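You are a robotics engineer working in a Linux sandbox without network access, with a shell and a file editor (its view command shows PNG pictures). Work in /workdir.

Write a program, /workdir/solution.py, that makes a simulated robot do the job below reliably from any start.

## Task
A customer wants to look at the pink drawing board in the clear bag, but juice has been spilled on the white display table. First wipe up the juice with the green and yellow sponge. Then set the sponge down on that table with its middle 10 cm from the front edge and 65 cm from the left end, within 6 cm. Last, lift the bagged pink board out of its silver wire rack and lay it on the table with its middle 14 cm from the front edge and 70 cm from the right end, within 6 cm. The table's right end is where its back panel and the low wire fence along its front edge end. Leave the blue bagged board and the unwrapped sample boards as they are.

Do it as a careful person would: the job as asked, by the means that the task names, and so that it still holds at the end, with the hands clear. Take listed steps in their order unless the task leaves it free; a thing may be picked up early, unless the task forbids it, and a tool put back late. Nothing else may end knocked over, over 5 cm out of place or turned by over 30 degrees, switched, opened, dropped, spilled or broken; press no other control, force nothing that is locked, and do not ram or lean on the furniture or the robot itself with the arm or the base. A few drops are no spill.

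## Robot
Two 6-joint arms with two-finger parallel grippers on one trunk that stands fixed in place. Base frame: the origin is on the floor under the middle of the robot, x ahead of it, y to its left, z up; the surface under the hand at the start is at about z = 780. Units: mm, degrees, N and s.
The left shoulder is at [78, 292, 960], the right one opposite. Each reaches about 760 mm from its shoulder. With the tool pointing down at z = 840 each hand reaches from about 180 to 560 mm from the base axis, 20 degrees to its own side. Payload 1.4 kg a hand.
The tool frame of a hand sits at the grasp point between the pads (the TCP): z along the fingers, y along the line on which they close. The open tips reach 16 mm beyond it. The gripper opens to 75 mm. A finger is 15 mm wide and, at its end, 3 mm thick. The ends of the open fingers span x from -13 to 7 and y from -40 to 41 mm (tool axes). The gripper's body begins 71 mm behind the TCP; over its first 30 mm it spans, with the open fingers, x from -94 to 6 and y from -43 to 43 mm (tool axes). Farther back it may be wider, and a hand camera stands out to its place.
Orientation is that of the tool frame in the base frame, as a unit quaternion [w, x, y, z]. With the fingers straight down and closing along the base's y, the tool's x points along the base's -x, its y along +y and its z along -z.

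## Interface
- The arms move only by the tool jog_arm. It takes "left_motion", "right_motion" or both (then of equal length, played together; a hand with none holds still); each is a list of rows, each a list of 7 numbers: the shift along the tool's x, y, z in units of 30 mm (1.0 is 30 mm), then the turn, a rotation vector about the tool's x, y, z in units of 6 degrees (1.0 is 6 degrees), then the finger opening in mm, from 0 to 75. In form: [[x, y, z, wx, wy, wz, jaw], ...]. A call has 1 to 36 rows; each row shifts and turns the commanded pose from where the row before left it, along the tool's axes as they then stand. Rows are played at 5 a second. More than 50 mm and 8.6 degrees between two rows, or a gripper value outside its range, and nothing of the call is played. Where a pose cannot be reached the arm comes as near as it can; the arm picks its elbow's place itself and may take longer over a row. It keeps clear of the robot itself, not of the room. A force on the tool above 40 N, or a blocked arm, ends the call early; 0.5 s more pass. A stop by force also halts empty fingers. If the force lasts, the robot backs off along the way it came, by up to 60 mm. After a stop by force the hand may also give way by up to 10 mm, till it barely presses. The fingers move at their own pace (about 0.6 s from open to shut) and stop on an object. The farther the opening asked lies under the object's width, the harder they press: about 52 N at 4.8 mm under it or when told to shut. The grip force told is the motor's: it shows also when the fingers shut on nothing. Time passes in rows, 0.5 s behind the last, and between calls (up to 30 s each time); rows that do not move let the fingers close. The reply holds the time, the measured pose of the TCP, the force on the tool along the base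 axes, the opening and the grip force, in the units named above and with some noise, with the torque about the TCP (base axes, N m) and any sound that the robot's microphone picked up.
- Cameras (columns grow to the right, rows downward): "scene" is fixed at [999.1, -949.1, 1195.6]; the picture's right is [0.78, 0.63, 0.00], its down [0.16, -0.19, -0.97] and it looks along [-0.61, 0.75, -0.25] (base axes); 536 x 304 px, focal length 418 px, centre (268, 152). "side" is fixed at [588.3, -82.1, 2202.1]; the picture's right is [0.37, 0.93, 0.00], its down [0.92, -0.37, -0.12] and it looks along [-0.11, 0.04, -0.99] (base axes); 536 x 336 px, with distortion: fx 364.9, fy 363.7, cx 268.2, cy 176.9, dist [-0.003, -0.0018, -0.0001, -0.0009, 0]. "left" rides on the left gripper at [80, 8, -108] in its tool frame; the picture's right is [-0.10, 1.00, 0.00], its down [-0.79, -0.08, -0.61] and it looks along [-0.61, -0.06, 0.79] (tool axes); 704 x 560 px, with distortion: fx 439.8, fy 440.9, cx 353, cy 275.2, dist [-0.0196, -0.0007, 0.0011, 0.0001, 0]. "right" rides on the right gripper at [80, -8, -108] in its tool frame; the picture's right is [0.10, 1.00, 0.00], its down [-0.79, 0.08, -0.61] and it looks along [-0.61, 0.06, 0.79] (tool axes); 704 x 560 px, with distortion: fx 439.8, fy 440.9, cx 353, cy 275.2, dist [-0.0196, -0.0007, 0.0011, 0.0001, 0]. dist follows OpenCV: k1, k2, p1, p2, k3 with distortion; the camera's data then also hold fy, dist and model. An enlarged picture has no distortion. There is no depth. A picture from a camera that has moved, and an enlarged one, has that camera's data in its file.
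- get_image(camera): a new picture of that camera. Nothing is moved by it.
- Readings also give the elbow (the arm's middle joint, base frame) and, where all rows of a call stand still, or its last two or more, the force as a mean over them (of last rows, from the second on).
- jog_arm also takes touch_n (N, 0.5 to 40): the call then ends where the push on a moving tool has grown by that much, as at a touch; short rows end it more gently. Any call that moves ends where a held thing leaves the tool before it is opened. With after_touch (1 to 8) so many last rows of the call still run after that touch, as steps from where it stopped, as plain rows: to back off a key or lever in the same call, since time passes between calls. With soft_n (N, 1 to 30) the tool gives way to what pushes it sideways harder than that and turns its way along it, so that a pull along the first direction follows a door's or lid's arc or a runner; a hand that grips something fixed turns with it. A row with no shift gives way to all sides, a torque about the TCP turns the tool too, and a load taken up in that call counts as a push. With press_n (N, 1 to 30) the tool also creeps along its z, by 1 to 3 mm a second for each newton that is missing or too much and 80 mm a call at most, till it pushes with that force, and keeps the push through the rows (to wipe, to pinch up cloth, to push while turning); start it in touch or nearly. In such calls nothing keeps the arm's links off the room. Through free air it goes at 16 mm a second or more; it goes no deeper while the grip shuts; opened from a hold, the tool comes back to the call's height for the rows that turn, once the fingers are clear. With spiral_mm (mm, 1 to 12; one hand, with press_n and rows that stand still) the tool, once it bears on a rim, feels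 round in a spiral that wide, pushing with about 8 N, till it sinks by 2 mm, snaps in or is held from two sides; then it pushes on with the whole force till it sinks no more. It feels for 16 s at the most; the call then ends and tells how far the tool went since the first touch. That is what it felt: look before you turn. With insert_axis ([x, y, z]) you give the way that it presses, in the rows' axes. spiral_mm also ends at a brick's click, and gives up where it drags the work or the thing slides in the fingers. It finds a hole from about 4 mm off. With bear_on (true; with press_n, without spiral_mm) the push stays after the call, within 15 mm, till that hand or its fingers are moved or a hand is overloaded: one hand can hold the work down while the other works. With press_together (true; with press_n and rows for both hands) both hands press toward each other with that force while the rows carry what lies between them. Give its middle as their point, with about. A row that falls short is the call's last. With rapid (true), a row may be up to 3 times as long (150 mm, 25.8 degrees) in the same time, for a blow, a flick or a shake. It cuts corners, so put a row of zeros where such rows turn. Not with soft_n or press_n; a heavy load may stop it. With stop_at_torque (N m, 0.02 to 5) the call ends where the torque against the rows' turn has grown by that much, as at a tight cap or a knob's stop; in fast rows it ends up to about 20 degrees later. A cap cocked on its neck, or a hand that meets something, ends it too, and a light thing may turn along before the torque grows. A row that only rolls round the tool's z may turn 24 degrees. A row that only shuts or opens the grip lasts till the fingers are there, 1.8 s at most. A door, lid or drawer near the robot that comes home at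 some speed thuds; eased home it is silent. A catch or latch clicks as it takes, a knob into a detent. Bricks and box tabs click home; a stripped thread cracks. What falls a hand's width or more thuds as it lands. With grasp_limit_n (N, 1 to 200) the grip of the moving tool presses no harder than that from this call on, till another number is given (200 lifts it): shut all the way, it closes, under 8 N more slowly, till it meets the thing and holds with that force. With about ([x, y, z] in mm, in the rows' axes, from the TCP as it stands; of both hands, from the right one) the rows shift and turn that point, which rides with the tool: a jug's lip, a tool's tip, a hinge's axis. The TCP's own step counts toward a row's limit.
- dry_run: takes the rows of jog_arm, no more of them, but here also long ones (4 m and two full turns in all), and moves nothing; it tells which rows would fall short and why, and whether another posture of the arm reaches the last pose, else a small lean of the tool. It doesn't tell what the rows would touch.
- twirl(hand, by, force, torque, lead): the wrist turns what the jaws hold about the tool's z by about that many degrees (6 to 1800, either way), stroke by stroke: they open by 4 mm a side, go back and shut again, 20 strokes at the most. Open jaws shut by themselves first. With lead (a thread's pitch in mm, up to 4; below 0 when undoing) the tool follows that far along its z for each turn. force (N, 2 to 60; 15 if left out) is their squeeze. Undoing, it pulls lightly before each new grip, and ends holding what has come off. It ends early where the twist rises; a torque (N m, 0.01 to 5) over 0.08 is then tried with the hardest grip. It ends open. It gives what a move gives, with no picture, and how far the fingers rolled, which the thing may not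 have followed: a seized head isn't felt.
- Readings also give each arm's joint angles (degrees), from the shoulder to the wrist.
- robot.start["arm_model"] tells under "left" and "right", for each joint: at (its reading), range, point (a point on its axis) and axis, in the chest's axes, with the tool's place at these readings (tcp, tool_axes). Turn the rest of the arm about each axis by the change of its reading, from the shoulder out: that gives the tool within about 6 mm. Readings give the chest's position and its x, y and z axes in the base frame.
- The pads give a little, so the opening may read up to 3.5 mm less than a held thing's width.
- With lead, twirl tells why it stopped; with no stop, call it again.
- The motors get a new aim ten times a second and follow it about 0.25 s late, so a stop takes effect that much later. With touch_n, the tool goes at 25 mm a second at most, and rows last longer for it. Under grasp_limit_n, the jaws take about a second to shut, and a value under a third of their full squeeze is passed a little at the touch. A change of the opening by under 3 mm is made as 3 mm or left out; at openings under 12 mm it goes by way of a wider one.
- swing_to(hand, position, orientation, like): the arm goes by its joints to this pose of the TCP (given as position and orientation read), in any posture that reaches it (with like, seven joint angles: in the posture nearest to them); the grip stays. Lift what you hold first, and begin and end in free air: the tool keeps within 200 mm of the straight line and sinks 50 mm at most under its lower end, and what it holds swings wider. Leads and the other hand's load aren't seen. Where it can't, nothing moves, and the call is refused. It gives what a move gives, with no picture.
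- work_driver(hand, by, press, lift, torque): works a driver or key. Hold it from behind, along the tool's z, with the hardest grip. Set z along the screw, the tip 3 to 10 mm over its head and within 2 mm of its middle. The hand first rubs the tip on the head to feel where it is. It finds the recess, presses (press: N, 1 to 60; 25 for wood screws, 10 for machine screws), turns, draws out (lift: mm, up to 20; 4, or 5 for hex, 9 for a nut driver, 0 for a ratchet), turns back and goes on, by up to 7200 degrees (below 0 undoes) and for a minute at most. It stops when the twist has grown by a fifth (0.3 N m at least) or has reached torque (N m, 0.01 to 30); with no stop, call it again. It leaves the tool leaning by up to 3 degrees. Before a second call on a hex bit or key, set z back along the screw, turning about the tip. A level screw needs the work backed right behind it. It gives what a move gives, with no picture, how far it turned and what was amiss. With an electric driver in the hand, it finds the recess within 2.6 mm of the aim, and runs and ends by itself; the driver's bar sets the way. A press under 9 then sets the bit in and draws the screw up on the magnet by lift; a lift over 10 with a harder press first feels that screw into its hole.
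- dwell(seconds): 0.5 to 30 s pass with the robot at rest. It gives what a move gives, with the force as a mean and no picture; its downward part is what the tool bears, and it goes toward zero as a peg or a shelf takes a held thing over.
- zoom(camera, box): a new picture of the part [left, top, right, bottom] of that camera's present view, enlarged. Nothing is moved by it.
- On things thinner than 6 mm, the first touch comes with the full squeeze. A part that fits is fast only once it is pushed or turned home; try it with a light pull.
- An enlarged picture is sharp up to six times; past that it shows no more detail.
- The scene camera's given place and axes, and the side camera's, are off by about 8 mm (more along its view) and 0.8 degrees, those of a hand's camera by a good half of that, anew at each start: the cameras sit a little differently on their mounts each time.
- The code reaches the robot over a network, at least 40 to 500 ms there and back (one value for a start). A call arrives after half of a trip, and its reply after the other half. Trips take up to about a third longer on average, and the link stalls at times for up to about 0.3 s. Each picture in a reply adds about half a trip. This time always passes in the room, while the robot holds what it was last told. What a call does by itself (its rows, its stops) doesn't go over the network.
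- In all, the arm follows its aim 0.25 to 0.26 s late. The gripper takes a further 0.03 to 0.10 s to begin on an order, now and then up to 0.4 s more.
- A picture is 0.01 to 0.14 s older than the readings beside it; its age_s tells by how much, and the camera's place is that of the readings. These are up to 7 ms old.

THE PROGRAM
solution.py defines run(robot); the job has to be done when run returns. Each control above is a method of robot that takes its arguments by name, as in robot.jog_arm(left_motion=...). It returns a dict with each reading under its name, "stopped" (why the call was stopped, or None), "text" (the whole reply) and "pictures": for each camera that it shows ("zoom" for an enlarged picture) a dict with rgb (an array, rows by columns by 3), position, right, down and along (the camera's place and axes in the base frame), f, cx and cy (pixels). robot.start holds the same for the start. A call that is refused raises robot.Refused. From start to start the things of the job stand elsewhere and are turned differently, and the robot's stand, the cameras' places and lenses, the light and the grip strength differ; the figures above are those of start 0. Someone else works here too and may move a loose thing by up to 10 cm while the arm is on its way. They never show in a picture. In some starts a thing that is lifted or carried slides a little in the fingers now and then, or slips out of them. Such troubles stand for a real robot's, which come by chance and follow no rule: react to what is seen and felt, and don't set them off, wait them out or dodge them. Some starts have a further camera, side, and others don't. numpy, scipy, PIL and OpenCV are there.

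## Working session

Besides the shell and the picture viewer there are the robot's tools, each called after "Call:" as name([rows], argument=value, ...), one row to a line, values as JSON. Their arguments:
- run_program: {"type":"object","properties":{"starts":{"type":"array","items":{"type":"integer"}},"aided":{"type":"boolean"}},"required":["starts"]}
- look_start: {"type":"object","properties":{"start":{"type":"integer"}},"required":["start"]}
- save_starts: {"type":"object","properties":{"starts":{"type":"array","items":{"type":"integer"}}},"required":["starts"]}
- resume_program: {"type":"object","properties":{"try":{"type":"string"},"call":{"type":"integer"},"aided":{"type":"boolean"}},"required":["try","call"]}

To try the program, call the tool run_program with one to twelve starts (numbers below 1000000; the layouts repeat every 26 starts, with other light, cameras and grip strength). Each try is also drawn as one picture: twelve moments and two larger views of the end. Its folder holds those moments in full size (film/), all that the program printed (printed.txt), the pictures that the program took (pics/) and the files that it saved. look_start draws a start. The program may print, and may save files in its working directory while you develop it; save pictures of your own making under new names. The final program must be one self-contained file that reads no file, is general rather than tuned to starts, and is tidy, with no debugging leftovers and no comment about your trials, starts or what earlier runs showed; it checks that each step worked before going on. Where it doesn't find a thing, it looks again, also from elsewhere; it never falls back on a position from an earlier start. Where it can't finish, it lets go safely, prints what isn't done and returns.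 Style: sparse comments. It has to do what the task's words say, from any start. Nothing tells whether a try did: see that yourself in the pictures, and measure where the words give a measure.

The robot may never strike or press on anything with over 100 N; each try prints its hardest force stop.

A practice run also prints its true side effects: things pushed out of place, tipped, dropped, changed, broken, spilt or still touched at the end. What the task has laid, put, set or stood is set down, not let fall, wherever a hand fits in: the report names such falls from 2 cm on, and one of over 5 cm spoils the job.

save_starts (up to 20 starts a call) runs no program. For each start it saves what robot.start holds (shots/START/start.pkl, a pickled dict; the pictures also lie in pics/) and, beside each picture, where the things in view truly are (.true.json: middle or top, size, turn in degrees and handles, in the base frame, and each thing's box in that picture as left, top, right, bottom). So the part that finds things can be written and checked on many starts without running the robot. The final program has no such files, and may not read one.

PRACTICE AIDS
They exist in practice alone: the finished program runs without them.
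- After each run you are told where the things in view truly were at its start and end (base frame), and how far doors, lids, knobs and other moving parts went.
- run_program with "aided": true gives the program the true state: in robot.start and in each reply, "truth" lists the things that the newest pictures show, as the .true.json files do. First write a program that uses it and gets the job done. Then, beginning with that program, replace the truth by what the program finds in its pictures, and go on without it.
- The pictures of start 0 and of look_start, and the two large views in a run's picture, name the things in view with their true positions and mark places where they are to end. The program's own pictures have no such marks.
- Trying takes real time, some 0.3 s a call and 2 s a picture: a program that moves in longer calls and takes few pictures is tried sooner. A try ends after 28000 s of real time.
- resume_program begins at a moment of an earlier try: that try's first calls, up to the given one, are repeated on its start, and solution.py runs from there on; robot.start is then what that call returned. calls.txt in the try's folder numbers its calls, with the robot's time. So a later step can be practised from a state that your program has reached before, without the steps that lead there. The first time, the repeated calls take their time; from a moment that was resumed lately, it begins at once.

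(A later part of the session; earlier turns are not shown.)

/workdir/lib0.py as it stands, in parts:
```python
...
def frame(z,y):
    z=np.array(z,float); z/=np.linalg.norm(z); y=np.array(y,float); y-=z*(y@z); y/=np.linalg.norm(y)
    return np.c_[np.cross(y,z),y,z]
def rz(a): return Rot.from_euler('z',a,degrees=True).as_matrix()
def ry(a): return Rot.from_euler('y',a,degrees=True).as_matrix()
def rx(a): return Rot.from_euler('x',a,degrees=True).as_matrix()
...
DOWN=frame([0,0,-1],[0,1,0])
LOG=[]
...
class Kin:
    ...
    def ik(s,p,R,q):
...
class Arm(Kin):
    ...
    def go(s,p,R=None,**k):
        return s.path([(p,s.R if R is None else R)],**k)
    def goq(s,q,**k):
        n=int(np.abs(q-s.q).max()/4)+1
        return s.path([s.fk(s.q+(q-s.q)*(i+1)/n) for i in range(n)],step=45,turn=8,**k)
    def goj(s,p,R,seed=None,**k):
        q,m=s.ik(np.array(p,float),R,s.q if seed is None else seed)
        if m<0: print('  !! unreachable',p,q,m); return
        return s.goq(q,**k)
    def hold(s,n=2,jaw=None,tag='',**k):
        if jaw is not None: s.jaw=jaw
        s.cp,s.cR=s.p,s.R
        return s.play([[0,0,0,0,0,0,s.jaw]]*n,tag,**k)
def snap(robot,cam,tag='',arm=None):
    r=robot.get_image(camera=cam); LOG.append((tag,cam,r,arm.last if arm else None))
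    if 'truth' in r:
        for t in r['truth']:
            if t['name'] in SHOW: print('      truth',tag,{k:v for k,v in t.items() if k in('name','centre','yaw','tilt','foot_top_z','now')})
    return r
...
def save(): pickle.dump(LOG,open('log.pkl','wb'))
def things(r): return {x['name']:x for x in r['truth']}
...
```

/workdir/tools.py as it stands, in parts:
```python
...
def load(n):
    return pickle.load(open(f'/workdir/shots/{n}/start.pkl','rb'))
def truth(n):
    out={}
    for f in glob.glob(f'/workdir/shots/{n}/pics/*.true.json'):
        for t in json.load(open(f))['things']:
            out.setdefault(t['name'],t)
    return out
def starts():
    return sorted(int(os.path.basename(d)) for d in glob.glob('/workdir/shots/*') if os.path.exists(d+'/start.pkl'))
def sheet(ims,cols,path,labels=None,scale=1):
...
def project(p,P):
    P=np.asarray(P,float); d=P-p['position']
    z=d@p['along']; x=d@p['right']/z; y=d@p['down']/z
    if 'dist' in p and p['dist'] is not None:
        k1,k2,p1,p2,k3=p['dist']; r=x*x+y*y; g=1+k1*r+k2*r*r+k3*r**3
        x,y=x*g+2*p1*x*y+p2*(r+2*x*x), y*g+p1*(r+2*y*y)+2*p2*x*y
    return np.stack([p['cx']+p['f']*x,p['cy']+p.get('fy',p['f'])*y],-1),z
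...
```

Call:
run_program(starts=[0], aided=true)

```text
start 0: the program ran to its end; ended at 45 s after 47 calls; force stops 0; side effects: board front is still touched; sponge was laid on the spill, not wiped over it; picture: runs/005_start0/film.png
truly, at the start (base frame, mm): sponge middle [493.0, 415.0, 796.0]; display table front top [535.0, 400.0, 780.0], turned -90.0 degrees; bagged drawing board middle [418.0, -422.0, 908.0], turned -90.0 degrees; three-hoop board rack middle [583.0, -466.0, 864.0], turned -90.0 degrees; header card middle [421.0, -674.0, 922.0], turned to 14.2 degrees (shut 0.0, open 90.0); small gift box lid middle [770.0, -25.0, 848.0], turned -86.0 degrees; small gift box middle [770.0, -25.0, 819.0], turned -86.0 degrees; carded letter set middle [406.0, -108.0, 524.0], turned -90.0 degrees; carded letter set middle [393.0, -104.0, 524.0], turned -90.0 degrees; carded letter set middle [381.0, -100.0, 524.0], turned -90.0 degrees; carded letter set middle [368.0, -108.0, 524.0], turned -90.0 degrees; carded blue doodle pad middle [480.0, -528.0, 527.0], turned -126.0 degrees; carded letter set middle [356.0, -104.0, 524.0], turned -90.0 degrees; carded blue doodle pad middle [411.0, -514.0, 527.0], turned -126.0 degrees; carded letter set middle [343.0, -100.0, 524.0], turned -90.0 degrees
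truly, at the end (base frame, mm): sponge middle [493.0, 415.0, 796.0]; display table front top [535.0, 400.0, 780.0], turned -90.0 degrees; bagged drawing board middle [538.0, 11.0, 850.0], turned -88.0 degrees; header card middle [534.0, -232.0, 854.0], turned to -48.2 degrees (shut 0.0, open 90.0); small gift box lid middle [770.0, -25.0, 848.0], turned -86.0 degrees; small gift box middle [770.0, -25.0, 819.0], turned -86.0 degrees; carded letter set middle [381.0, -100.0, 524.0], turned -90.0 degrees; carded letter set middle [393.0, -104.0, 524.0], turned -90.0 degrees; carded letter set middle [406.0, -108.0, 524.0], turned -90.0 degrees; carded letter set middle [368.0, -108.0, 524.0], turned -90.0 degrees; carded letter set middle [356.0, -104.0, 524.0], turned -90.0 degrees; carded letter set middle [343.0, -100.0, 524.0], turned -90.0 degrees; leaf picture middle [374.0, 210.0, 534.0], turned -90.0 degrees; leaf picture middle [390.0, 220.0, 534.0], turned -90.0 degrees; leaf picture middle [359.0, 215.0, 534.0], turned -90.0 degrees; leaf picture middle [343.0, 220.0, 534.0], turned -90.0 degrees
truly, parts that move: header card turns from 0 (shut) to 90 (open) degrees: 14.2 at the start, -48.2 to 15.7 on the way, -48.2 at the end
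   truth tilt50 {'name': 'header card', 'centre': [405.0, -379.0, 933.0], 'now': -11.2}
   !! margin -4.569555652945397 [ 49.9   8.9 124.6  -1.7 131.5 120.7]
tilt r t 34.7 p [ 348.5 -120.9 1022.2] err [ -71.1 -120.9   59.2] rot [-3.  26.4  1.4] F [-0.3 -1.2 -2.9] M [0.7 3.7 0.6] w 35.4 51.9 q [ 35. -14. 115.  51. 109. 117.] 
    ['right hand out of reach, approached as far as the arm can: row 2 (row 2: joint 6 at its end (1 is at the shoulder); short by 10.0 mm and 2.0 degrees)']
 r t 35.9 p [ 348.5 -120.9 1022.1] err [ 0.   0.  -0.1] rot [0. 0. 0.] F [-1.4 -1.1 -3.8] M [ 0.6  3.5 -0.2] w 35.4 51.5 q [ 35. -14. 115.  51. 109. 117.] 
      truth tilt60 {'name': 'bagged drawing board', 'centre': [413.0, -119.0, 917.0], 'yaw': -88.0, 'tilt': 123, 'foot_top_z': [777.0, 1057.0]}
      truth tilt60 {'name': 'header card', 'centre': [415.0, -371.0, 931.0], 'now': -12.1}
   !! margin -3.8815083933312025 [ 54.3  16.3 138.6 -32.9 139.8 115.5]
tilt r t 37.2 p [ 357.3 -109.6 1011.8] err [ -42.7 -109.6   90.8] rot [-3.4 32.8  1.6] F [ 1.2 -0.9 -2.2] M [0.5 4.5 0.9] w 35.4 52.5 q [ 37. -14. 119.  44. 112. 117.] 
    ['right hand out of reach, approached as far as the arm can: row 3 (row 3: joint 6 at its end (1 is at the shoulder); short by 10.0 mm and 2.0 degrees)']
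 r t 38.5 p [ 357.3 -109.6 1011.8] err [0. 0. 0.] rot [0. 0. 0.] F [ 0.9  0.  -2.3] M [0.3 4.  0.6] w 35.4 51.4 q [ 37. -14. 119.  44. 112. 117.] 
      truth tilt70 {'name': 'bagged drawing board', 'centre': [428.0, -108.0, 911.0], 'yaw': -87.0, 'tilt': 126, 'foot_top_z': [774.0, 1047.0]}
      truth tilt70 {'name': 'header card', 'centre': [429.0, -359.0, 923.0], 'now': -18.6}
   !! margin -2.3550403747317716 [ 56.9  31.2 144.  -64.  145.  107.7]
tilt r t 43.4 p [417.9   7.  877.7] err [28.1  7.  -7.6] rot [-5.3 -0.2  1.3] F [-3.2 -2.8  0.4] M [-0.3  7.2  0.5] w 35.4 52.0 q [ 53.  35. 139. -64. 142. 100.] 
 r t 44.6 p [417.8   7.1 877.8] err [-0.1  0.1  0.1] rot [0. 0. 0.] F [-1.8 -2.7 -1.9] M [0.2 6.4 0.8] w 35.4 51.5 q [ 53.  35. 139. -64. 142. 100.] 
      truth tilt78 {'name': 'bagged drawing board', 'centre': [538.0, 11.0, 850.0], 'yaw': -88.0, 'tilt': 166, 'foot_top_z': [779.0, 921.0]}
      truth tilt78 {'name': 'header card', 'centre': [534.0, -232.0, 854.0], 'now': -48.2}
      truth tilt {'name': 'bagged drawing board', 'centre': [538.0, 11.0, 850.0], 'yaw': -88.0, 'tilt': 166, 'foot_top_z': [779.0, 921.0]}
      truth tilt {'name': 'header card', 'centre': [534.0, -232.0, 854.0], 'now': -48.2}
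```

```bash
cd /workdir; cat runs/005_start0/printed.txt | grep -v "header card" | cut -c1-250 | head -50; python3 -c "
from tools import *
L=pickle.load(open('runs/005_start0/log.pkl','rb'))
ims=[];lab=[]
for tag,cam,r,_ in L:
    if cam in('left','right'): ims.append(r['pictures'][cam]['rgb']); lab.append(tag)
sheet(ims,4,'view/a.png',lab,scale=0.6)
"
```

```text
 r t 1.4 p [ 536.6 -300.4  934.5] err [-1.3 -1.  -3.5] rot [ 0.1  1.  -0.2] F [11.6 -0.6  2.3] M [-0.1  0.8  0.5] w 75.0 0.1 q [-0. 46. 49. 70. 90.  0.] 
 r t 3.4 p [ 516.6 -299.7 1110.2] err [ 0.   0.7 -4.3] rot [-0.1 -0.   0.1] F [-5.1 -0.5 -5.4] M [-0.1 -0.7  0.4] w 75.0 0.0 q [ 0. 28. 42. 75. 90. -0.] 
 r t 7.0 p [ 263.2 -423.8 1128.5] err [-0.9 -1.8  3.5] rot [-0.9 -0.7  0.3] F [ 2.3 -0.4  1.5] M [-0.6  0.6 -0.9] w 75.0 0.1 q [-59. -18.  94.  81.  58.  37.] 
      truth far {'name': 'bagged drawing board', 'centre': [418.0, -422.0, 908.0], 'yaw': -90.0, 'tilt': 128, 'foot_top_z': [782.0, 1033.0]}
 r t 8.3 p [ 300.2 -418.5 1058.9] err [-0.8  3.5  1.2] rot [ 0.7 -0.7  0.4] F [-0.5 -3.4  3.7] M [ 0.5 -0.4  0.9] w 75.0 0.0 q [-50. -19. 113.  60.  61.  46.] 
      truth pre {'name': 'bagged drawing board', 'centre': [418.0, -422.0, 908.0], 'yaw': -90.0, 'tilt': 128, 'foot_top_z': [782.0, 1033.0]}
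 r t 10.3 p [ 343.9 -422.7 1004.8] err [-0.2 -0.7  2.2] rot [-0.1  0.  -0.3] F [-2.4  1.1 -0.4] M [0.4 0.5 0.6] w 75.0 0.0 q [-42. -14. 121.  42.  66.  54.] 
      truth in {'name': 'bagged drawing board', 'centre': [418.0, -422.0, 908.0], 'yaw': -90.0, 'tilt': 128, 'foot_top_z': [782.0, 1033.0]}
shut r t 12.2 p [ 343.  -422.3 1003.3] err [-0.9  0.4 -1.5] rot [-0.1  0.4 -0. ] F [-2.4  0.1  1. ] M [-0.4 -0.8  0.2] w 35.4 51.9 q [-42. -14. 121.  43.  66.  54.] 
 r t 13.4 p [ 343.  -422.2 1003.2] err [ 0.   0.1 -0.1] rot [0. 0. 0.] F [-3.  -0.4  0.9] M [-0.9 -0.8  0.1] w 35.4 52.2 q [-42. -14. 121.  43.  66.  54.] 
      truth shut {'name': 'bagged drawing board', 'centre': [418.0, -422.0, 908.0], 'yaw': -90.0, 'tilt': 128, 'foot_top_z': [782.0, 1034.0]}
      truth shut {'name': 'bagged drawing board', 'centre': [418.0, -422.0, 908.0], 'yaw': -90.0, 'tilt': 128, 'foot_top_z': [782.0, 1034.0]}
lift r t 14.9 p [ 344.7 -422.7 1006.3] err [-1.3 -0.5 -8.9] rot [-0.1  0.9  0.1] F [-1.8  2.7 -6.5] M [-1.  -1.7  0.9] w 35.4 52.2 q [-42. -13. 120.  44.  67.  54.] 
 r t 16.1 p [ 344.6 -422.7 1006.3] err [-0.1  0.   0. ] rot [ 0.1 -0.  -0.2] F [-2.9  2.3 -4.6] M [-1.  -1.8  1.1] w 35.4 51.8 q [-42. -13. 120.  44.  67.  54.] 
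      truth lift {'name': 'bagged drawing board', 'centre': [418.0, -422.0, 909.0], 'yaw': -90.0, 'tilt': 127, 'foot_top_z': [782.0, 1036.0]}
lift r t 17.4 p [ 343.3 -422.6 1011.6] err [-4.3  0.1 -6.7] rot [ 0.2  1.7 -0.2] F [-2.4  3.5 -6.9] M [-0.7  0.5  1. ] w 35.4 52.1 q [-42. -12. 117.  48.  68.  54.] 
 r t 18.6 p [ 343.3 -422.5 1011.6] err [0.  0.1 0. ] rot [0. 0. 0.] F [-1.6  1.2 -6.4] M [-0.7  0.3  1.1] w 35.4 52.0 q [-42. -12. 117.  48.  68.  54.] 
      truth lift {'name': 'bagged drawing board', 'centre': [413.0, -422.0, 912.0], 'yaw': -90.0, 'tilt': 125, 'foot_top_z': [782.0, 1042.0]}
lift r t 20.1 p [ 341.4 -422.5 1018.3] err [-4.9  0.  -5.3] rot [ 0.6  1.3 -0.3] F [ 0.4 -0.1 -4.5] M [-1.3  3.   0. ] w 35.4 51.6 q [-41. -12. 114.  51.  69.  55.] 
 r t 21.3 p [ 341.5 -422.2 1018.3] err [0.1 0.3 0. ] rot [-0.   0.2  0.1] F [-1.   0.5 -6. ] M [-0.4  1.3  0.9] w 35.4 51.8 q [-41. -12. 114.  51.  69.  55.] 
      truth lift {'name': 'bagged drawing board', 'centre': [409.0, -420.0, 917.0], 'yaw': -91.0, 'tilt': 124, 'foot_top_z': [782.0, 1051.0]}
lift r t 22.6 p [ 340.5 -420.4 1027.7] err [-4.   1.8 -2.6] rot [ 0.5  0.9 -0.3] F [-3.1  1.5 -7.6] M [-0.1  2.1  0.9] w 35.4 51.5 q [-41. -11. 112.  54.  69.  55.] 
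 r t 23.8 p [ 340.6 -420.4 1027.7] err [0.1 0.  0. ] rot [0. 0. 0.] F [-3.2  2.3 -6.1] M [-0.4  2.2  0.8] w 35.4 51.8 q [-41. -11. 111.  54.  69.  55.] 
      truth lift {'name': 'bagged drawing board', 'centre': [406.0, -418.0, 925.0], 'yaw': -91.0, 'tilt': 123, 'foot_top_z': [787.0, 1063.0]}
      truth lifted {'name': 'bagged drawing board', 'centre': [406.0, -418.0, 925.0], 'yaw': -91.0, 'tilt': 123, 'foot_top_z': [787.0, 1063.0]}
side r t 26.1 p [ 341.5 -319.3 1028.2] err [ 0.9 -3.9  0.5] rot [-1.1  0.3  0.5] F [ 3.2 -2.6 -0.8] M [-0.1  2.3  0.9] w 35.4 52.2 q [-18. -24. 120.  52.  81.  75.] 
      truth side {'name': 'bagged drawing board', 'centre': [406.0, -317.0, 924.0], 'yaw': -90.0, 'tilt': 122, 'foot_top_z': [790.0, 1059.0]}
side r t 28.2 p [ 337.6 -217.6 1025.4] err [-3.9 -3.3 -2.8] rot [-2.  -0.2  1.2] F [-1.  -1.9 -5.1] M [-0.5  1.6  1.7] w 35.4 52.3 q [ 13. -26. 122.  52.  98.  99.] 
      truth side {'name': 'bagged drawing board', 'centre': [401.0, -217.0, 921.0], 'yaw': -89.0, 'tilt': 122, 'foot_top_z': [782.0, 1059.0]}
   !! margin -4.099054419063009 [ 38.  -14.  113.7  54.5 110.4 122.1]
side r t 30.2 p [ 337.5 -136.9 1024.8] err [ -0.1 -24.3  -0.6] rot [-0.7  1.1  0.3] F [-2.9 -2.7 -6.7] M [ 0.7  2.  -0.6] w 35.4 51.9 q [ 33. -16. 115.  55. 108. 117.] 
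    ['right hand out of reach, approached as far as the arm can: row 6 (row 6: joint 6 at its end (1 is at the shoulder); short by 5.0 mm and 0.0 degrees)']
      truth side {'name': 'bagged drawing board', 'centre': [398.0, -136.0, 917.0], 'yaw': -89.0, 'tilt': 121, 'foot_top_z': [775.0, 1059.0]}
   !! margin -16.025626407119745 [ 50.1   0.5 100.   59.6 114.8 134. ]
side r t 31.1 p [ 338.6 -134.3 1025. ] err [   1.1 -102.4    0.2] rot [0.  0.1 0.2] F [-2.3 -2.3 -6.8] M [0.9 2.4 0.3] w 35.4 51.9 q [ 33. -16. 115.  55. 108. 117.] 
    ['right hand out of reach, approached as far as the arm can: row 1 (row 1: joint 6 at its end (1 is at the shoulder); short by 13.0 mm and 0.0 degrees)']
      truth side {'name': 'bagged drawing board', 'centre': [399.0, -134.0, 917.0], 'yaw': -89.0, 'tilt': 121, 'foot_top_z': [775.0, 1060.0]}
      truth side {'name': 'bagged drawing board', 'centre': [399.0, -134.0, 917.0], 'yaw': -89.0, 'tilt': 121, 'foot_top_z': [775.0, 1060.0]}
   !! margin -9.329519462456787 [ 49.9   5.2 111.4  25.8 125.9 127.3]
tilt r t 32.4 p [ 341.6 -127.6 1024.1] err [ -61.6 -127.6   23.1] rot [-3.3 18.   1.3] F [-2.5 -3.3 -5.5] M [0.4 3.2 0.2] w 35.4 52.1 q [ 34. -15. 115.  54. 109. 117.] 
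    ['right hand out of reach, approached as far as the arm can: row 2 (row 2: joint 6 at its end (1 is at the shoulder); short by 11.0 mm and 1.0 degrees)']
 r t 33.6 p [ 341.6 -127.6 1024.1] err [0. 0. 0.] rot [0. 0. 0.] F [-2.3 -4.  -5.3] M [0.6 3.3 0.3] w 35.4 51.8 q [ 34. -15. 115.  54. 109. 117.] 
      truth tilt50 {'name': 'bagged drawing board', 'centre': [403.0, -127.0, 917.0], 'yaw': -88.0, 'tilt': 121, 'foot_top_z': [774.0, 1060.0]}
   !! margin -4.569555652945397 [ 49.9   8.9 124.6  -1.7 131.5 120.7]
tilt r t 34.7 p [ 348.5 -120.9 1022.2] err [ -71.1 -120.9   59.2] rot [-3.  26.4  1.4] F [-0.3 -1.2 -2.9] M [0.7 3.7 0.6] w 35.4 51.9 q [ 35. -14. 115.  51. 109. 117.] 
    ['right hand out of reach, approached as far as the arm can: row 2 (row 2: joint 6 at its end (1 is at the shoulder); short by 10.0 mm and 2.0 degrees)']
 r t 35.9 p [ 348.5 -120.9 1022.1] err [ 0.   0.  -0.1] rot [0. 0. 0.] F [-1.4 -1.1 -3.8] M [ 0.6  3.5 -0.2] w 35.4 51.5 q [ 35. -14. 115.  51. 109. 117.] 
      truth tilt60 {'name': 'bagged drawing board', 'centre': [413.0, -119.0, 917.0], 'yaw': -88.0, 'tilt': 123, 'foot_top_z': [777.0, 1057.0]}
   !! margin -3.8815083933312025 [ 54.3  16.3 138.6 -32.9 139.8 115.5]
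tilt r t 37.2 p [ 357.3 -109.6 1011.8] err [ -42.7 -109.6   90.8] rot [-3.4 32.8  1.6] F [ 1.2 -0.9 -2.2] M [0.5 4.5 0.9] w 35.4 52.5 q [ 37. -14. 119.  44. 112. 117.] 
```

View /workdir/runs/005_start0/film.png

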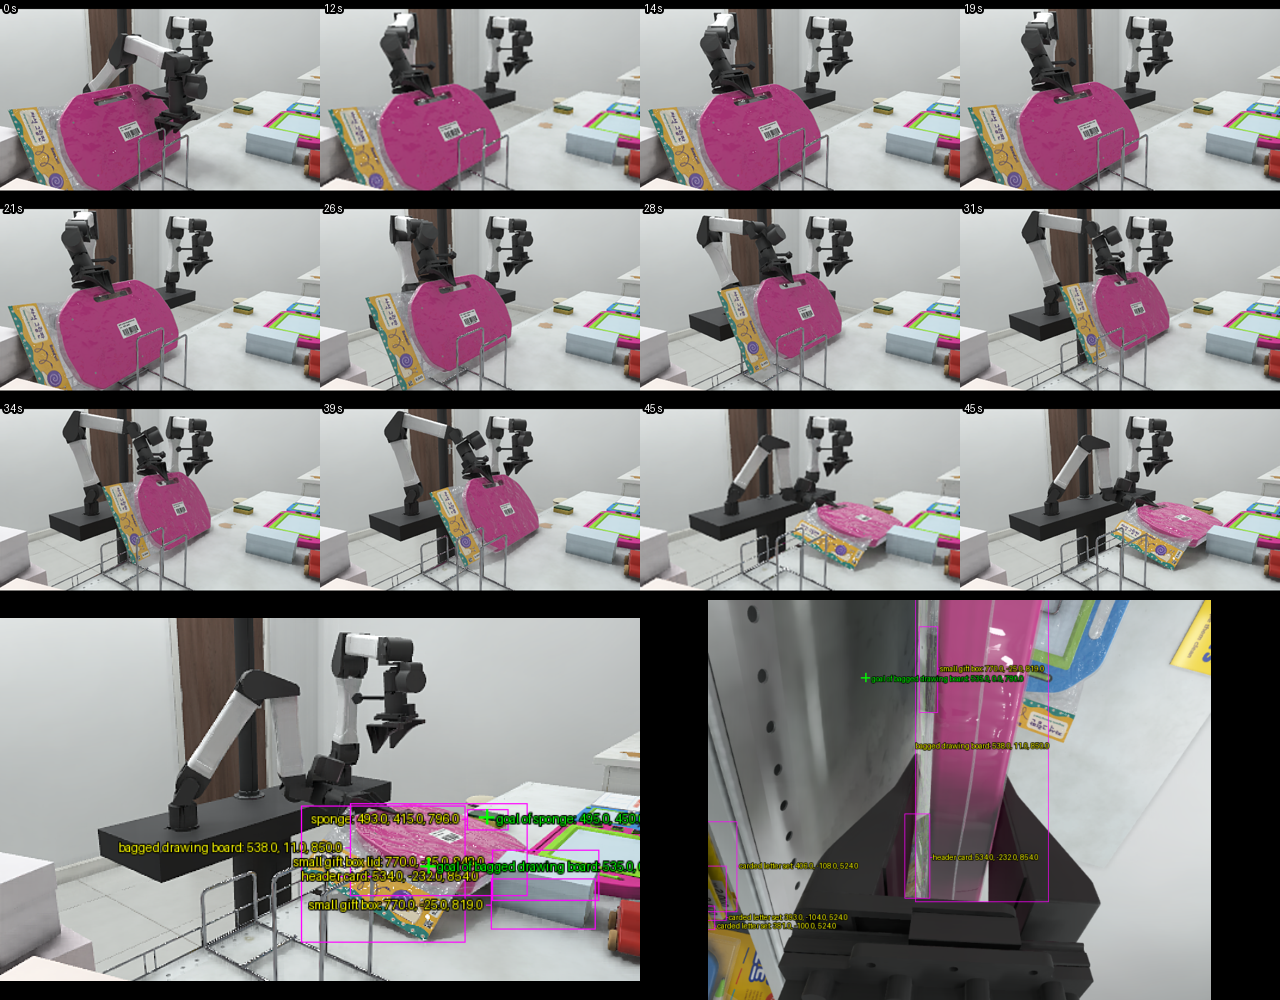

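View /workdir/view/a.png

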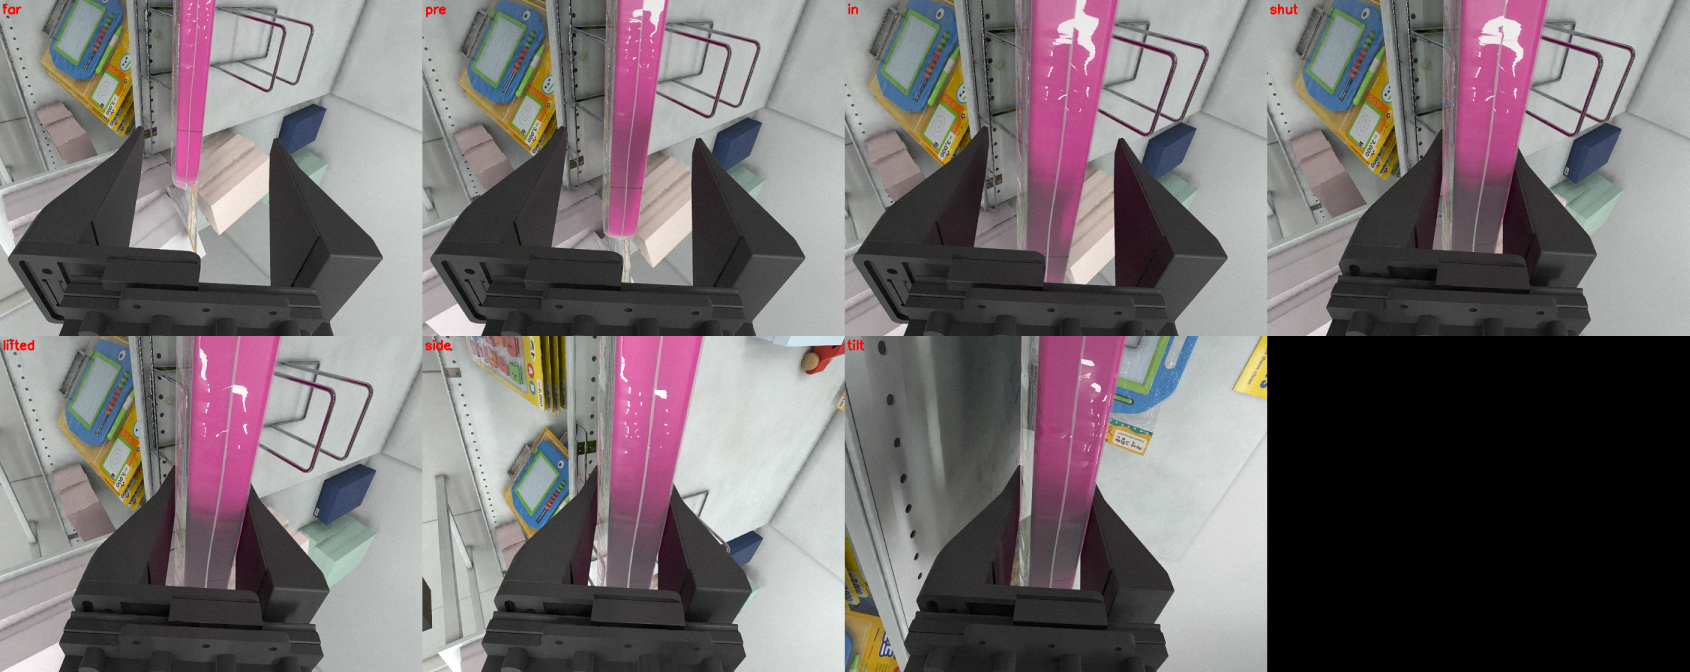

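```bash
cd /workdir; cat >> tools.py <<'E'
def ray(p,uv):
    uv=np.asarray(uv,float)
    K=np.array([[p['f'],0,p['cx']],[0,p.get('fy',p['f']),p['cy']],[0,0,1]])
    n=cv2.undistortPoints(uv.reshape(-1,1,2),K,np.array(p.get('dist',np.zeros(5)),float)).reshape(-1,2)
    d=n[:,:1]*p['right']+n[:,1:]*p['down']+p['along']
    return d.reshape(uv.shape[:-1]+(3,))
def planeview(p,o,ex,ey,x0,x1,y0,y1,res=1.0,grid=50):
    xs=np.arange(x0,x1,res); ys=np.arange(y1,y0,-res)
    X,Y=np.meshgrid(xs,ys)
    uv,d=project(p,np.array(o)+X[...,None]*np.array(ex)+Y[...,None]*np.array(ey)); uv[d<=0]=-10
    im=cv2.remap(p['rgb'],uv[...,0].astype('f4'),uv[...,1].astype('f4'),cv2.INTER_CUBIC)
    for x in range(int(np.ceil(x0/grid))*grid,int(x1),grid):
        cv2.putText(im,str(x),(int((x-x0)/res)-10,12),0,0.4,(255,0,0),1)
        for y in range(int(np.ceil(y0/grid))*grid,int(y1),grid):
            cv2.drawMarker(im,(int((x-x0)/res),int((y1-y)/res)),(0,0,255),cv2.MARKER_CROSS,5)
            if x<x0+grid: cv2.putText(im,str(y),(0,int((y1-y)/res)),0,0.4,(255,0,0),1)
    return im
E
python3 -c "
from tools import *
ims=[]
a=np.radians(38); n=np.array([np.cos(a),0,np.sin(a)]); v=np.array([-np.sin(a),0,np.cos(a)])
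for k,c in [(0,'scene'),(10,'scene'),(1,'side'),(16,'scene'),(26,'side'),(19,'scene')]:
    ce=np.array(truth(k)['bagged drawing board']['centre'])
    ims.append(planeview(load(k)['pictures'][c],ce+n*14,[0,1,0],v,-420,300,-200,200))
sheet(ims,2,'view/a.png')
for k in starts():
    print(k,{n:(t['centre'],t['size'],t['yaw']) for n,t in truth(k).items() if 'large' in n or 'tall' in n})
" | grep -v '{}'
```

```text
20 {'tall gift box lid': ([365.0, -765.0, 962.0], [150.0, 200.0, 35.0], -72.0), 'tall gift box': ([365.0, -765.0, 931.0], [146.0, 196.0, 94.0], -72.0), 'large shallow gift box lid': ([339.0, -768.0, 863.0], [220.0, 300.0, 43.0], -87.0), 'large shallow gift box': ([339.0, -768.0, 852.0], [216.0, 296.0, 63.0], -87.0), 'large deep gift box lid': ([336.0, -761.0, 801.0], [220.0, 300.0, 40.0], -90.0), 'large deep gift box': ([336.0, -761.0, 783.0], [216.0, 296.0, 72.0], -90.0)}
```

View /workdir/view/a.png

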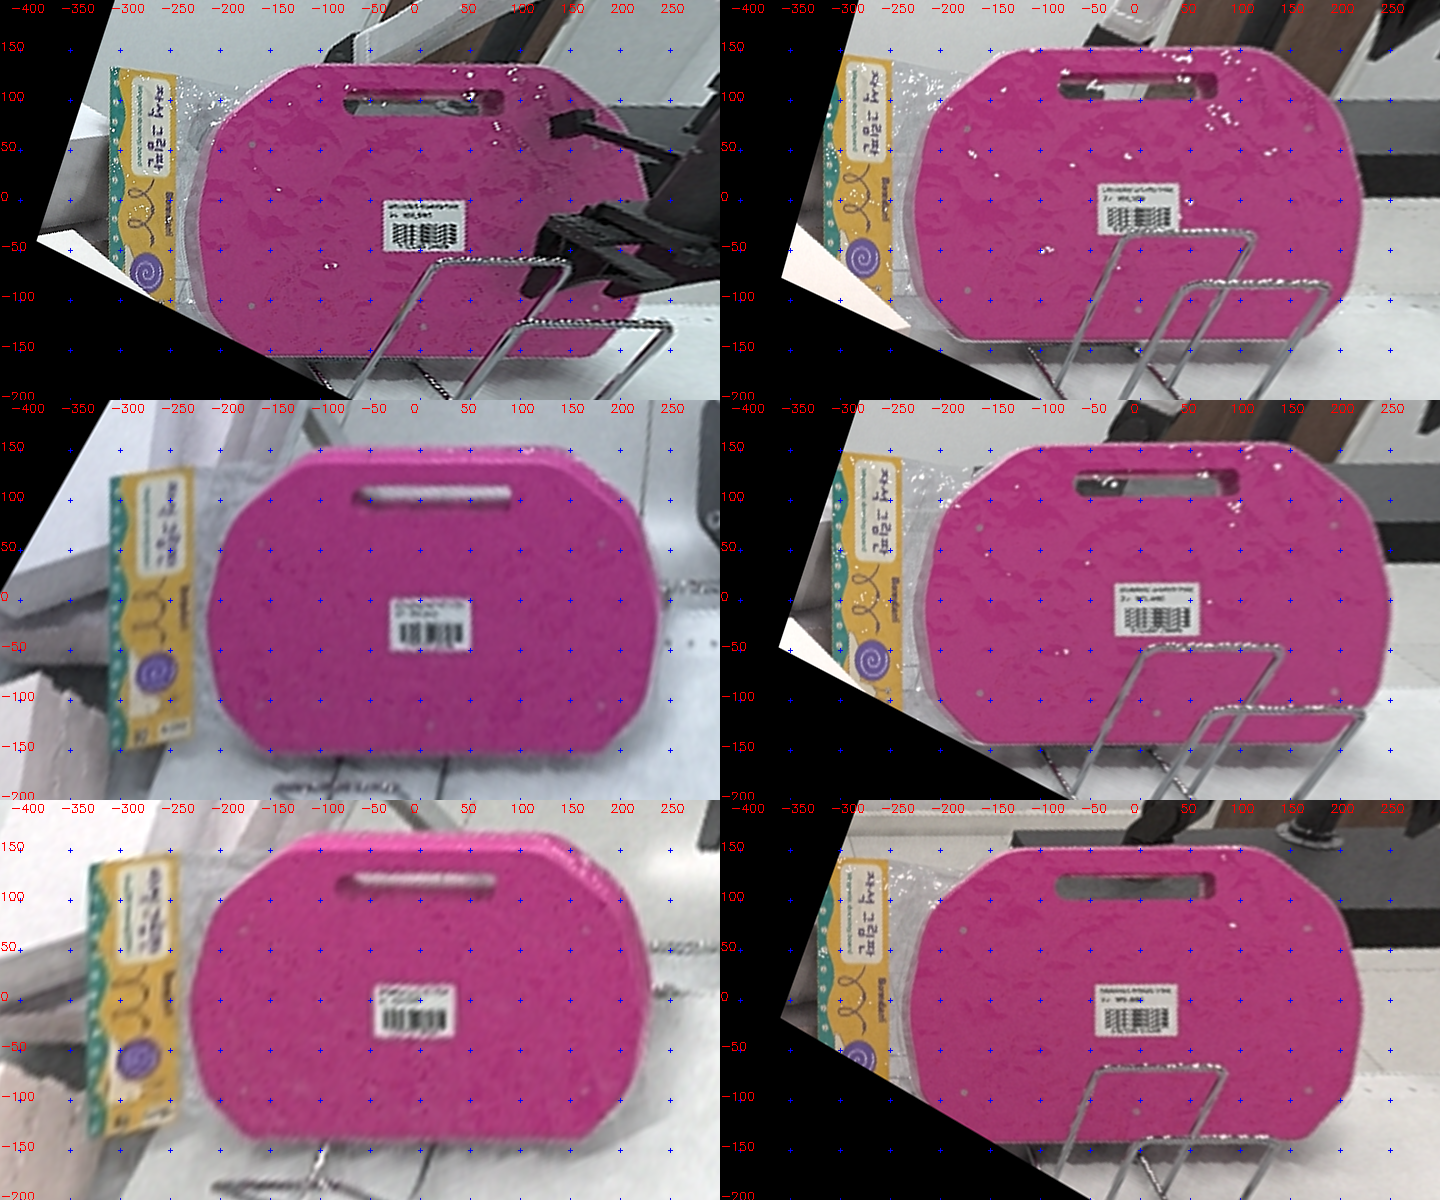

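```bash
cd /workdir; cat > plan1.py <<'E'
from tools import *; from lib0 import *
K=Kin(load(0),'right')
def board(heading,lean_,tilt=0):
    # heading: 0 at the start, 180 turned round; lean: bottom edge away from the robot side (about U); tilt about N
    B=np.array([[0,0,1],[1,0,0],[0,1,0]],float)
    return rz(heading)@ry(-lean_)@rx(tilt)@B
def grip(beta):
    b=np.radians(beta); return frame([-np.sin(b),-np.cos(b),0],[0,0,1])
if __name__=='__main__':
  for beta in (15,25,30):
    print('beta',beta); G=grip(beta); g=np.array([0,112,0])
    for dx,dy in [(0,-50),(0,50),(50,-50),(50,50)]:
        o=np.array([dx,dy,0]); B=board(0,38); p=np.array([418,-422,908])+o+B@g
        q0=np.array([-30,0,110,40,70,60.])
        print(' stand',dx,dy,'grasp',*K.ik(p,B@G,q0),'pre',*K.ik(p-B@G[:,2]*80,B@G,q0))
        for ln in (90,85):
            B=board(180,-ln); p=np.array([475,0,798])+o+B@g
            print('      lay',ln,p,*K.ik(p,B@G,np.array([50,50,130,-60,130,-70.])))
E
python3 plan1.py
```

```text
beta 15
 stand 0 -50 grasp [-43.1 -14.6 124.3  31.5  77.5  56.6] 50.719232050886916 pre [-48.  -24.6 116.7  50.1  74.4  52.6] 37.918898198375786
      lay 90 [363. -50. 798.] [  62.3   71.8  136.4 -118.2  137.3  -90. ] -30.222124249902762
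      lay 85 [363.4 -50.  807.8] [  62.1   63.   141.3 -107.3  136.8  -83.5] -19.27246875604675
 stand 0 50 grasp [-21.2 -27.9 132.9  34.6  91.5  73.4] 42.13257734351754 pre [-20.4 -37.9 123.   54.5  92.   74. ] 33.519608536547494
      lay 90 [363.  50. 798.] [ 69.4  70.4 116.4 -96.8 144.4 -90. ] -8.813014690101397
      lay 85 [363.4  50.  807.8] [ 69.3  62.6 120.6 -85.  143.9 -82. ] 2.9672834084003625
 stand 50 -50 grasp [-36.3  -6.1 117.6  28.8  81.8  61.9] 56.11244215795036 pre [-39.  -17.  112.3  45.4  80.   59.7] 42.637665795351836
      lay 90 [413. -50. 798.] [  54.    70.6  131.1 -111.7  129.   -90. ] -23.65311672509651
      lay 85 [413.4 -50.  807.8] [  53.9   62.4  135.6 -101.8  128.6  -84.8] -13.795659832957952
 stand 50 50 grasp [-17.  -16.5 125.9  30.3  94.2  76.7] 41.346596667013785 pre [-15.2 -27.4 118.6  48.6  95.4  78. ] 39.362885872735525
      lay 90 [413.  50. 798.] [ 62.6  71.1 111.2 -92.4 137.6 -90. ] -4.37363737053218
      lay 85 [413.4  50.  807.8] [ 62.5  63.9 115.2 -82.1 137.2 -83.5] 5.948234245374977
beta 25
 stand 0 -50 grasp [-37.4 -19.9 129.6  25.9  89.8  61.4] 45.44246427035554 pre [-37.5 -32.3 123.1  44.7  89.8  61.3] 43.29993970031204
      lay 90 [363. -50. 798.] [  58.7   73.8  140.9 -124.7  123.7  -90. ] -36.745085148803554
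      lay 85 [363.4 -50.  807.8] [  58.5   65.3  145.9 -115.8  123.2  -84.9] -27.836136042041844
 stand 0 50 grasp [-12.6 -30.  134.6  33.6 106.9  79.6] 38.366028452285235 pre [ -3.1 -38.9 124.5  55.3 113.1  87.4] 30.649740795278746
      lay 90 [363.  50. 798.] [  67.3   70.   122.7 -102.8  132.3  -90. ] -14.75283679906083
      lay 85 [363.4  50.  807.8] [ 67.1  62.5 126.9 -93.3 131.9 -83.8] -5.305073761130927
 stand 50 -50 grasp [-31.  -10.2 122.5  23.5  94.3  66. ] 52.04816411964873 pre [-29.5 -22.9 118.3  40.4  95.4  67.1] 47.62082995605312
      lay 90 [413. -50. 798.] [  50.1   71.6  135.5 -117.1  115.1  -90. ] -29.054135167496185
      lay 85 [413.4 -50.  807.8] [  49.9   63.6  140.  -108.6  114.8  -85.8] -20.584902449733022
 stand 50 50 grasp [-10.  -17.9 127.5  29.2 108.6  81.7] 36.297993190468546 pre [ -2.3 -27.8 119.9  49.  113.6  88. ] 29.96426762220503
      lay 90 [413.  50. 798.] [ 60.1  70.3 117.5 -97.8 125.1 -90. ] -9.806660878899805
      lay 85 [413.4  50.  807.8] [ 60.   63.3 121.4 -89.2 124.7 -84.7] -1.158620384360944
beta 30
 stand 0 -50 grasp [-34.1 -22.  131.9  23.5  96.6  63.6] 43.116022630147825 pre [-31.  -34.9 125.8  42.8  98.8  65.7] 45.22377192938044
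      lay 90 [363. -50. 798.] [  56.2   74.9  142.7 -127.7  116.2  -90. ] -39.679059623086175
      lay 85 [363.4 -50.  807.8] [  56.    66.7  147.7 -119.6  115.9  -85.4] -31.593243627745522
 stand 0 50 grasp [ -8.1 -30.  135.2  33.6 114.8  82.9] 35.067233491379255 pre [  5.2 -37.3 124.5  57.3 123.1  94.9] 23.069450217203
      lay 90 [363.  50. 798.] [  65.8   70.   125.5 -105.5  125.8  -90. ] -17.51052493207993
      lay 85 [363.4  50.  807.8] [ 65.6  62.7 129.6 -96.9 125.4 -84.4] -8.92838309703589
 stand 50 -50 grasp [-28.1 -11.7 124.6  21.1 100.9  67.8] 50.246202015135125 pre [-24.1 -24.6 120.7  38.5 103.8  70.7] 47.32510071434437
      lay 90 [413. -50. 798.] [  47.6   72.1  137.2 -119.3  107.6  -90. ] -31.325135385086526
      lay 85 [413.4 -50.  807.8] [  47.5   64.3  141.7 -111.4  107.3  -86.1] -23.419206905414782
 stand 50 50 grasp [ -6.4 -17.7 128.   29.1 115.9  84.4] 33.64433586518298 pre [  3.9 -26.3 119.9  50.3 122.3  93.6] 24.36623208130115
      lay 90 [413.  50. 798.] [  58.5   70.1  120.1 -100.2  118.5  -90. ] -12.218514843890105
      lay 85 [413.4  50.  807.8] [ 58.3  63.2 124.  -92.2 118.1 -85.2] -4.227543713979713
```

```bash
cd /workdir; cat >> lib0.py <<'E'
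def board(heading,lean_,tilt=0):
    B=np.array([[0,0,1],[1,0,0],[0,1,0]],float)
    return rz(heading)@ry(-lean_)@rx(tilt)@B
def grip(beta):
    b=np.radians(beta); return frame([-np.sin(b),-np.cos(b),0],[0,0,1])
def rel(robot,R,tag,cam='right'):
    r=robot.get_image(camera=cam); LOG.append((tag,cam,r,R.last)); T=things(r)
    t=T.get('bagged drawing board')
    if t: print('      truth',tag,t['centre'],t['yaw'],t['tilt'],t['foot_top_z'],'in hand',R.R.T@(np.array(t['centre'])-R.p),'card',T.get('header card',{}).get('now'))
    return T
E
cat > exp/e3.py <<'E'
def run(robot):
    L=Arm(robot,'left'); R=Arm(robot,'right')
    T=things(robot.start); c=np.array(T['bagged drawing board']['centre']); tab=np.array(T['display table front']['top'])
    L.goq(np.array([-60,0,90,70,90,0.]))
    if R.p[2]<950:
        R.go(R.p+[40,0,60],ry(-15)@DOWN); R.go(R.p+[-20,0,180],ry(-35)@DOWN)
    B=board(0,38); G=B@grip(10); z=G[:,2]; g=c+B@[-8,112,0]
    R.goj(g-z*130+[0,0,20],G)
    R.go(g-z*70,G); rel(robot,R,'pre')
    R.go(g,G,step=12)
    R.hold(4,jaw=0,tag='shut'); rel(robot,R,'shut')
    R.go(R.p+[10,0,60],step=8,tag='lift'); rel(robot,R,'lift')
    R.go([380,-400,1230],board(0,48)@grip(10),step=15,tag='lift'); rel(robot,R,'high')
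    R.go([430,-200,1230],board(0,48)@grip(10),step=15,tag='side'); rel(robot,R,'side')
    R.goj(np.array([430,-200,1200]),ry(-40)@DOWN,tag='mid'); rel(robot,R,'mid'); snap(robot,'scene','mid',R)
    for a in (55,70,90):
        R.go([430,-200,1200],ry(-a)@DOWN,turn=2,tag='lean%d'%a); R.hold(8); rel(robot,R,'lean%d'%a)
    snap(robot,'scene','mid',R)
    for lim in (40,30,24,18):
        R.go(R.p+[0,0,1],grasp_limit_n=lim); R.hold(8,tag='lim%d'%lim); rel(robot,R,'lim%d'%lim)
    save()
E
cat lib0.py exp/e3.py > solution.py
```

```text
(no output)
```

Call:
run_program(starts=[0], aided=true)

```text
start 0: the program ran to its end; ended at 63 s after 40 calls; force stops 0; side effects: board front is still touched; sponge was laid on the spill, not wiped over it; picture: runs/006_start0/film.png
truly, at the start (base frame, mm): sponge middle [493.0, 415.0, 796.0]; display table front top [535.0, 400.0, 780.0], turned -90.0 degrees; bagged drawing board middle [418.0, -422.0, 908.0], turned -90.0 degrees; three-hoop board rack middle [583.0, -466.0, 864.0], turned -90.0 degrees; header card middle [421.0, -674.0, 922.0], turned to 14.2 degrees (shut 0.0, open 90.0); small gift box lid middle [770.0, -25.0, 848.0], turned -86.0 degrees; small gift box middle [770.0, -25.0, 819.0], turned -86.0 degrees; carded letter set middle [406.0, -108.0, 524.0], turned -90.0 degrees; carded letter set middle [393.0, -104.0, 524.0], turned -90.0 degrees; carded letter set middle [381.0, -100.0, 524.0], turned -90.0 degrees; carded letter set middle [368.0, -108.0, 524.0], turned -90.0 degrees; carded blue doodle pad middle [480.0, -528.0, 527.0], turned -126.0 degrees; carded letter set middle [356.0, -104.0, 524.0], turned -90.0 degrees; carded blue doodle pad middle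 [411.0, -514.0, 527.0], turned -126.0 degrees; carded letter set middle [343.0, -100.0, 524.0], turned -90.0 degrees
truly, at the end (base frame, mm): sponge middle [493.0, 415.0, 796.0]; display table front top [535.0, 400.0, 780.0], turned -90.0 degrees; bagged drawing board middle [520.0, -198.0, 1117.0], turned 2.0 degrees; header card middle [644.0, -226.0, 1298.0], turned to -90.0 degrees (shut 0.0, open 90.0)
truly, parts that move: header card turns from 0 (shut) to 90 (open) degrees: 14.2 at the start, -90 to 14.7 on the way, -90 at the end
4 52.2 q [ 23. -13.  94.  33. 111.   8.] 
      truth lean70 [524.0, -196.0, 1116.0] 3.0 89 [844.0, 1387.0] in hand [ 32.5   2.2 108.1] card -52.2
lean90 r t 46.7 p [ 439.1 -198.  1191.2] err [ 9.1  2.  -8.8] rot [-1.3  0.6 -0.6] F [ 3.6  0.2 -1.1] M [0.4 6.4 0.3] w 35.4 52.3 q [ 26. -24. 119.  -5. 117.  -1.] 
 r t 48.9 p [ 439.1 -197.9 1191. ] err [ 0.   0.1 -0.2] rot [ 0.   0.1 -0. ] F [ 2.9  0.2 -1. ] M [0.5 6.1 0.4] w 35.4 52.0 q [ 26. -24. 119.  -5. 117.  -1.] 
      truth lean90 [547.0, -198.0, 1158.0] 7.0 89 [905.0, 1412.0] in hand [ 31.6   1.9 108.3] card -90.0
      truth mid {'name': 'bagged drawing board', 'centre': [547.0, -198.0, 1158.0], 'yaw': 7.0, 'tilt': 89, 'foot_top_z': [905.0, 1412.0]}
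      truth mid {'name': 'header card', 'centre': [581.0, -224.0, 1374.0], 'now': -90.0}
 r t 50.0 p [ 439.2 -198.1 1191. ] err [ 0.1 -0.2 -1. ] rot [-0.   0.1 -0. ] F [ 2.7  0.3 -1.6] M [0.1 6.4 0.2] w 35.4 51.8 q [ 26. -24. 119.  -5. 117.  -1.] 
lim40 r t 52.2 p [ 439.2 -198.1 1190.9] err [ 0.   0.  -0.1] rot [ 0.  -0.1  0. ] F [ 2.6  0.  -3.1] M [ 0.3  5.8 -0.2] w 35.4 52.5 q [ 26. -24. 119.  -5. 117.  -1.] 
      truth lim40 [547.0, -198.0, 1158.0] 7.0 89 [904.0, 1412.0] in hand [ 31.5   2.  108.2] card -90.0
 r t 53.6 p [ 439.1 -198.1 1190.9] err [-0.1  0.  -1. ] rot [-0.   0.1 -0. ] F [ 1.9  0.5 -4.6] M [ 0.   3.5 -0.1] w 35.4 31.9 q [ 26. -24. 119.  -5. 117.  -1.] 
lim30 r t 55.8 p [ 439.  -198.1 1190.9] err [-0.1  0.   0. ] rot [-0.1 -0.  -0.1] F [ 0.4 -0.2 -4.1] M [-0.2  4.8  0. ] w 35.4 31.7 q [ 26. -24. 119.  -5. 117.  -1.] 
      truth lim30 [520.0, -198.0, 1115.0] 2.0 89 [845.0, 1386.0] in hand [74.7  2.9 82. ] card -90.0
 r t 56.8 p [ 439.1 -198.4 1191. ] err [ 0.1 -0.3 -0.9] rot [0.  0.  0.2] F [ 0.8  0.4 -6.1] M [ 0.5  4.  -0.3] w 35.4 26.3 q [ 26. -24. 119.  -5. 117.  -1.] 
lim24 r t 59.0 p [ 439.1 -198.4 1191.2] err [0.  0.  0.2] rot [0. 0. 0.] F [ 0.6 -0.6 -6.1] M [ 0.2  4.5 -0.4] w 35.4 26.0 q [ 26. -24. 119.  -5. 117.  -1.] 
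      truth lim24 [520.0, -198.0, 1116.0] 2.0 89 [845.0, 1387.0] in hand [74.   3.  81.9] card -90.0
 r t 60.4 p [ 438.8 -198.5 1191.9] err [-0.3 -0.1 -0.3] rot [-0.  -0.2 -0.2] F [ 0.   1.1 -8. ] M [0.5 4.  0.1] w 35.4 16.0 q [ 26. -24. 119.  -4. 117.  -1.] 
lim18 r t 62.6 p [ 438.8 -198.5 1192.2] err [0.  0.  0.3] rot [0. 0. 0.] F [ 0.3 -1.1 -7.6] M [ 0.5  4.1 -0.2] w 35.4 15.3 q [ 26. -24. 119.  -4. 117.  -1.] 
      truth lim18 [520.0, -198.0, 1117.0] 2.0 89 [846.0, 1388.0] in hand [74.2  3.3 82. ] card -90.0
```

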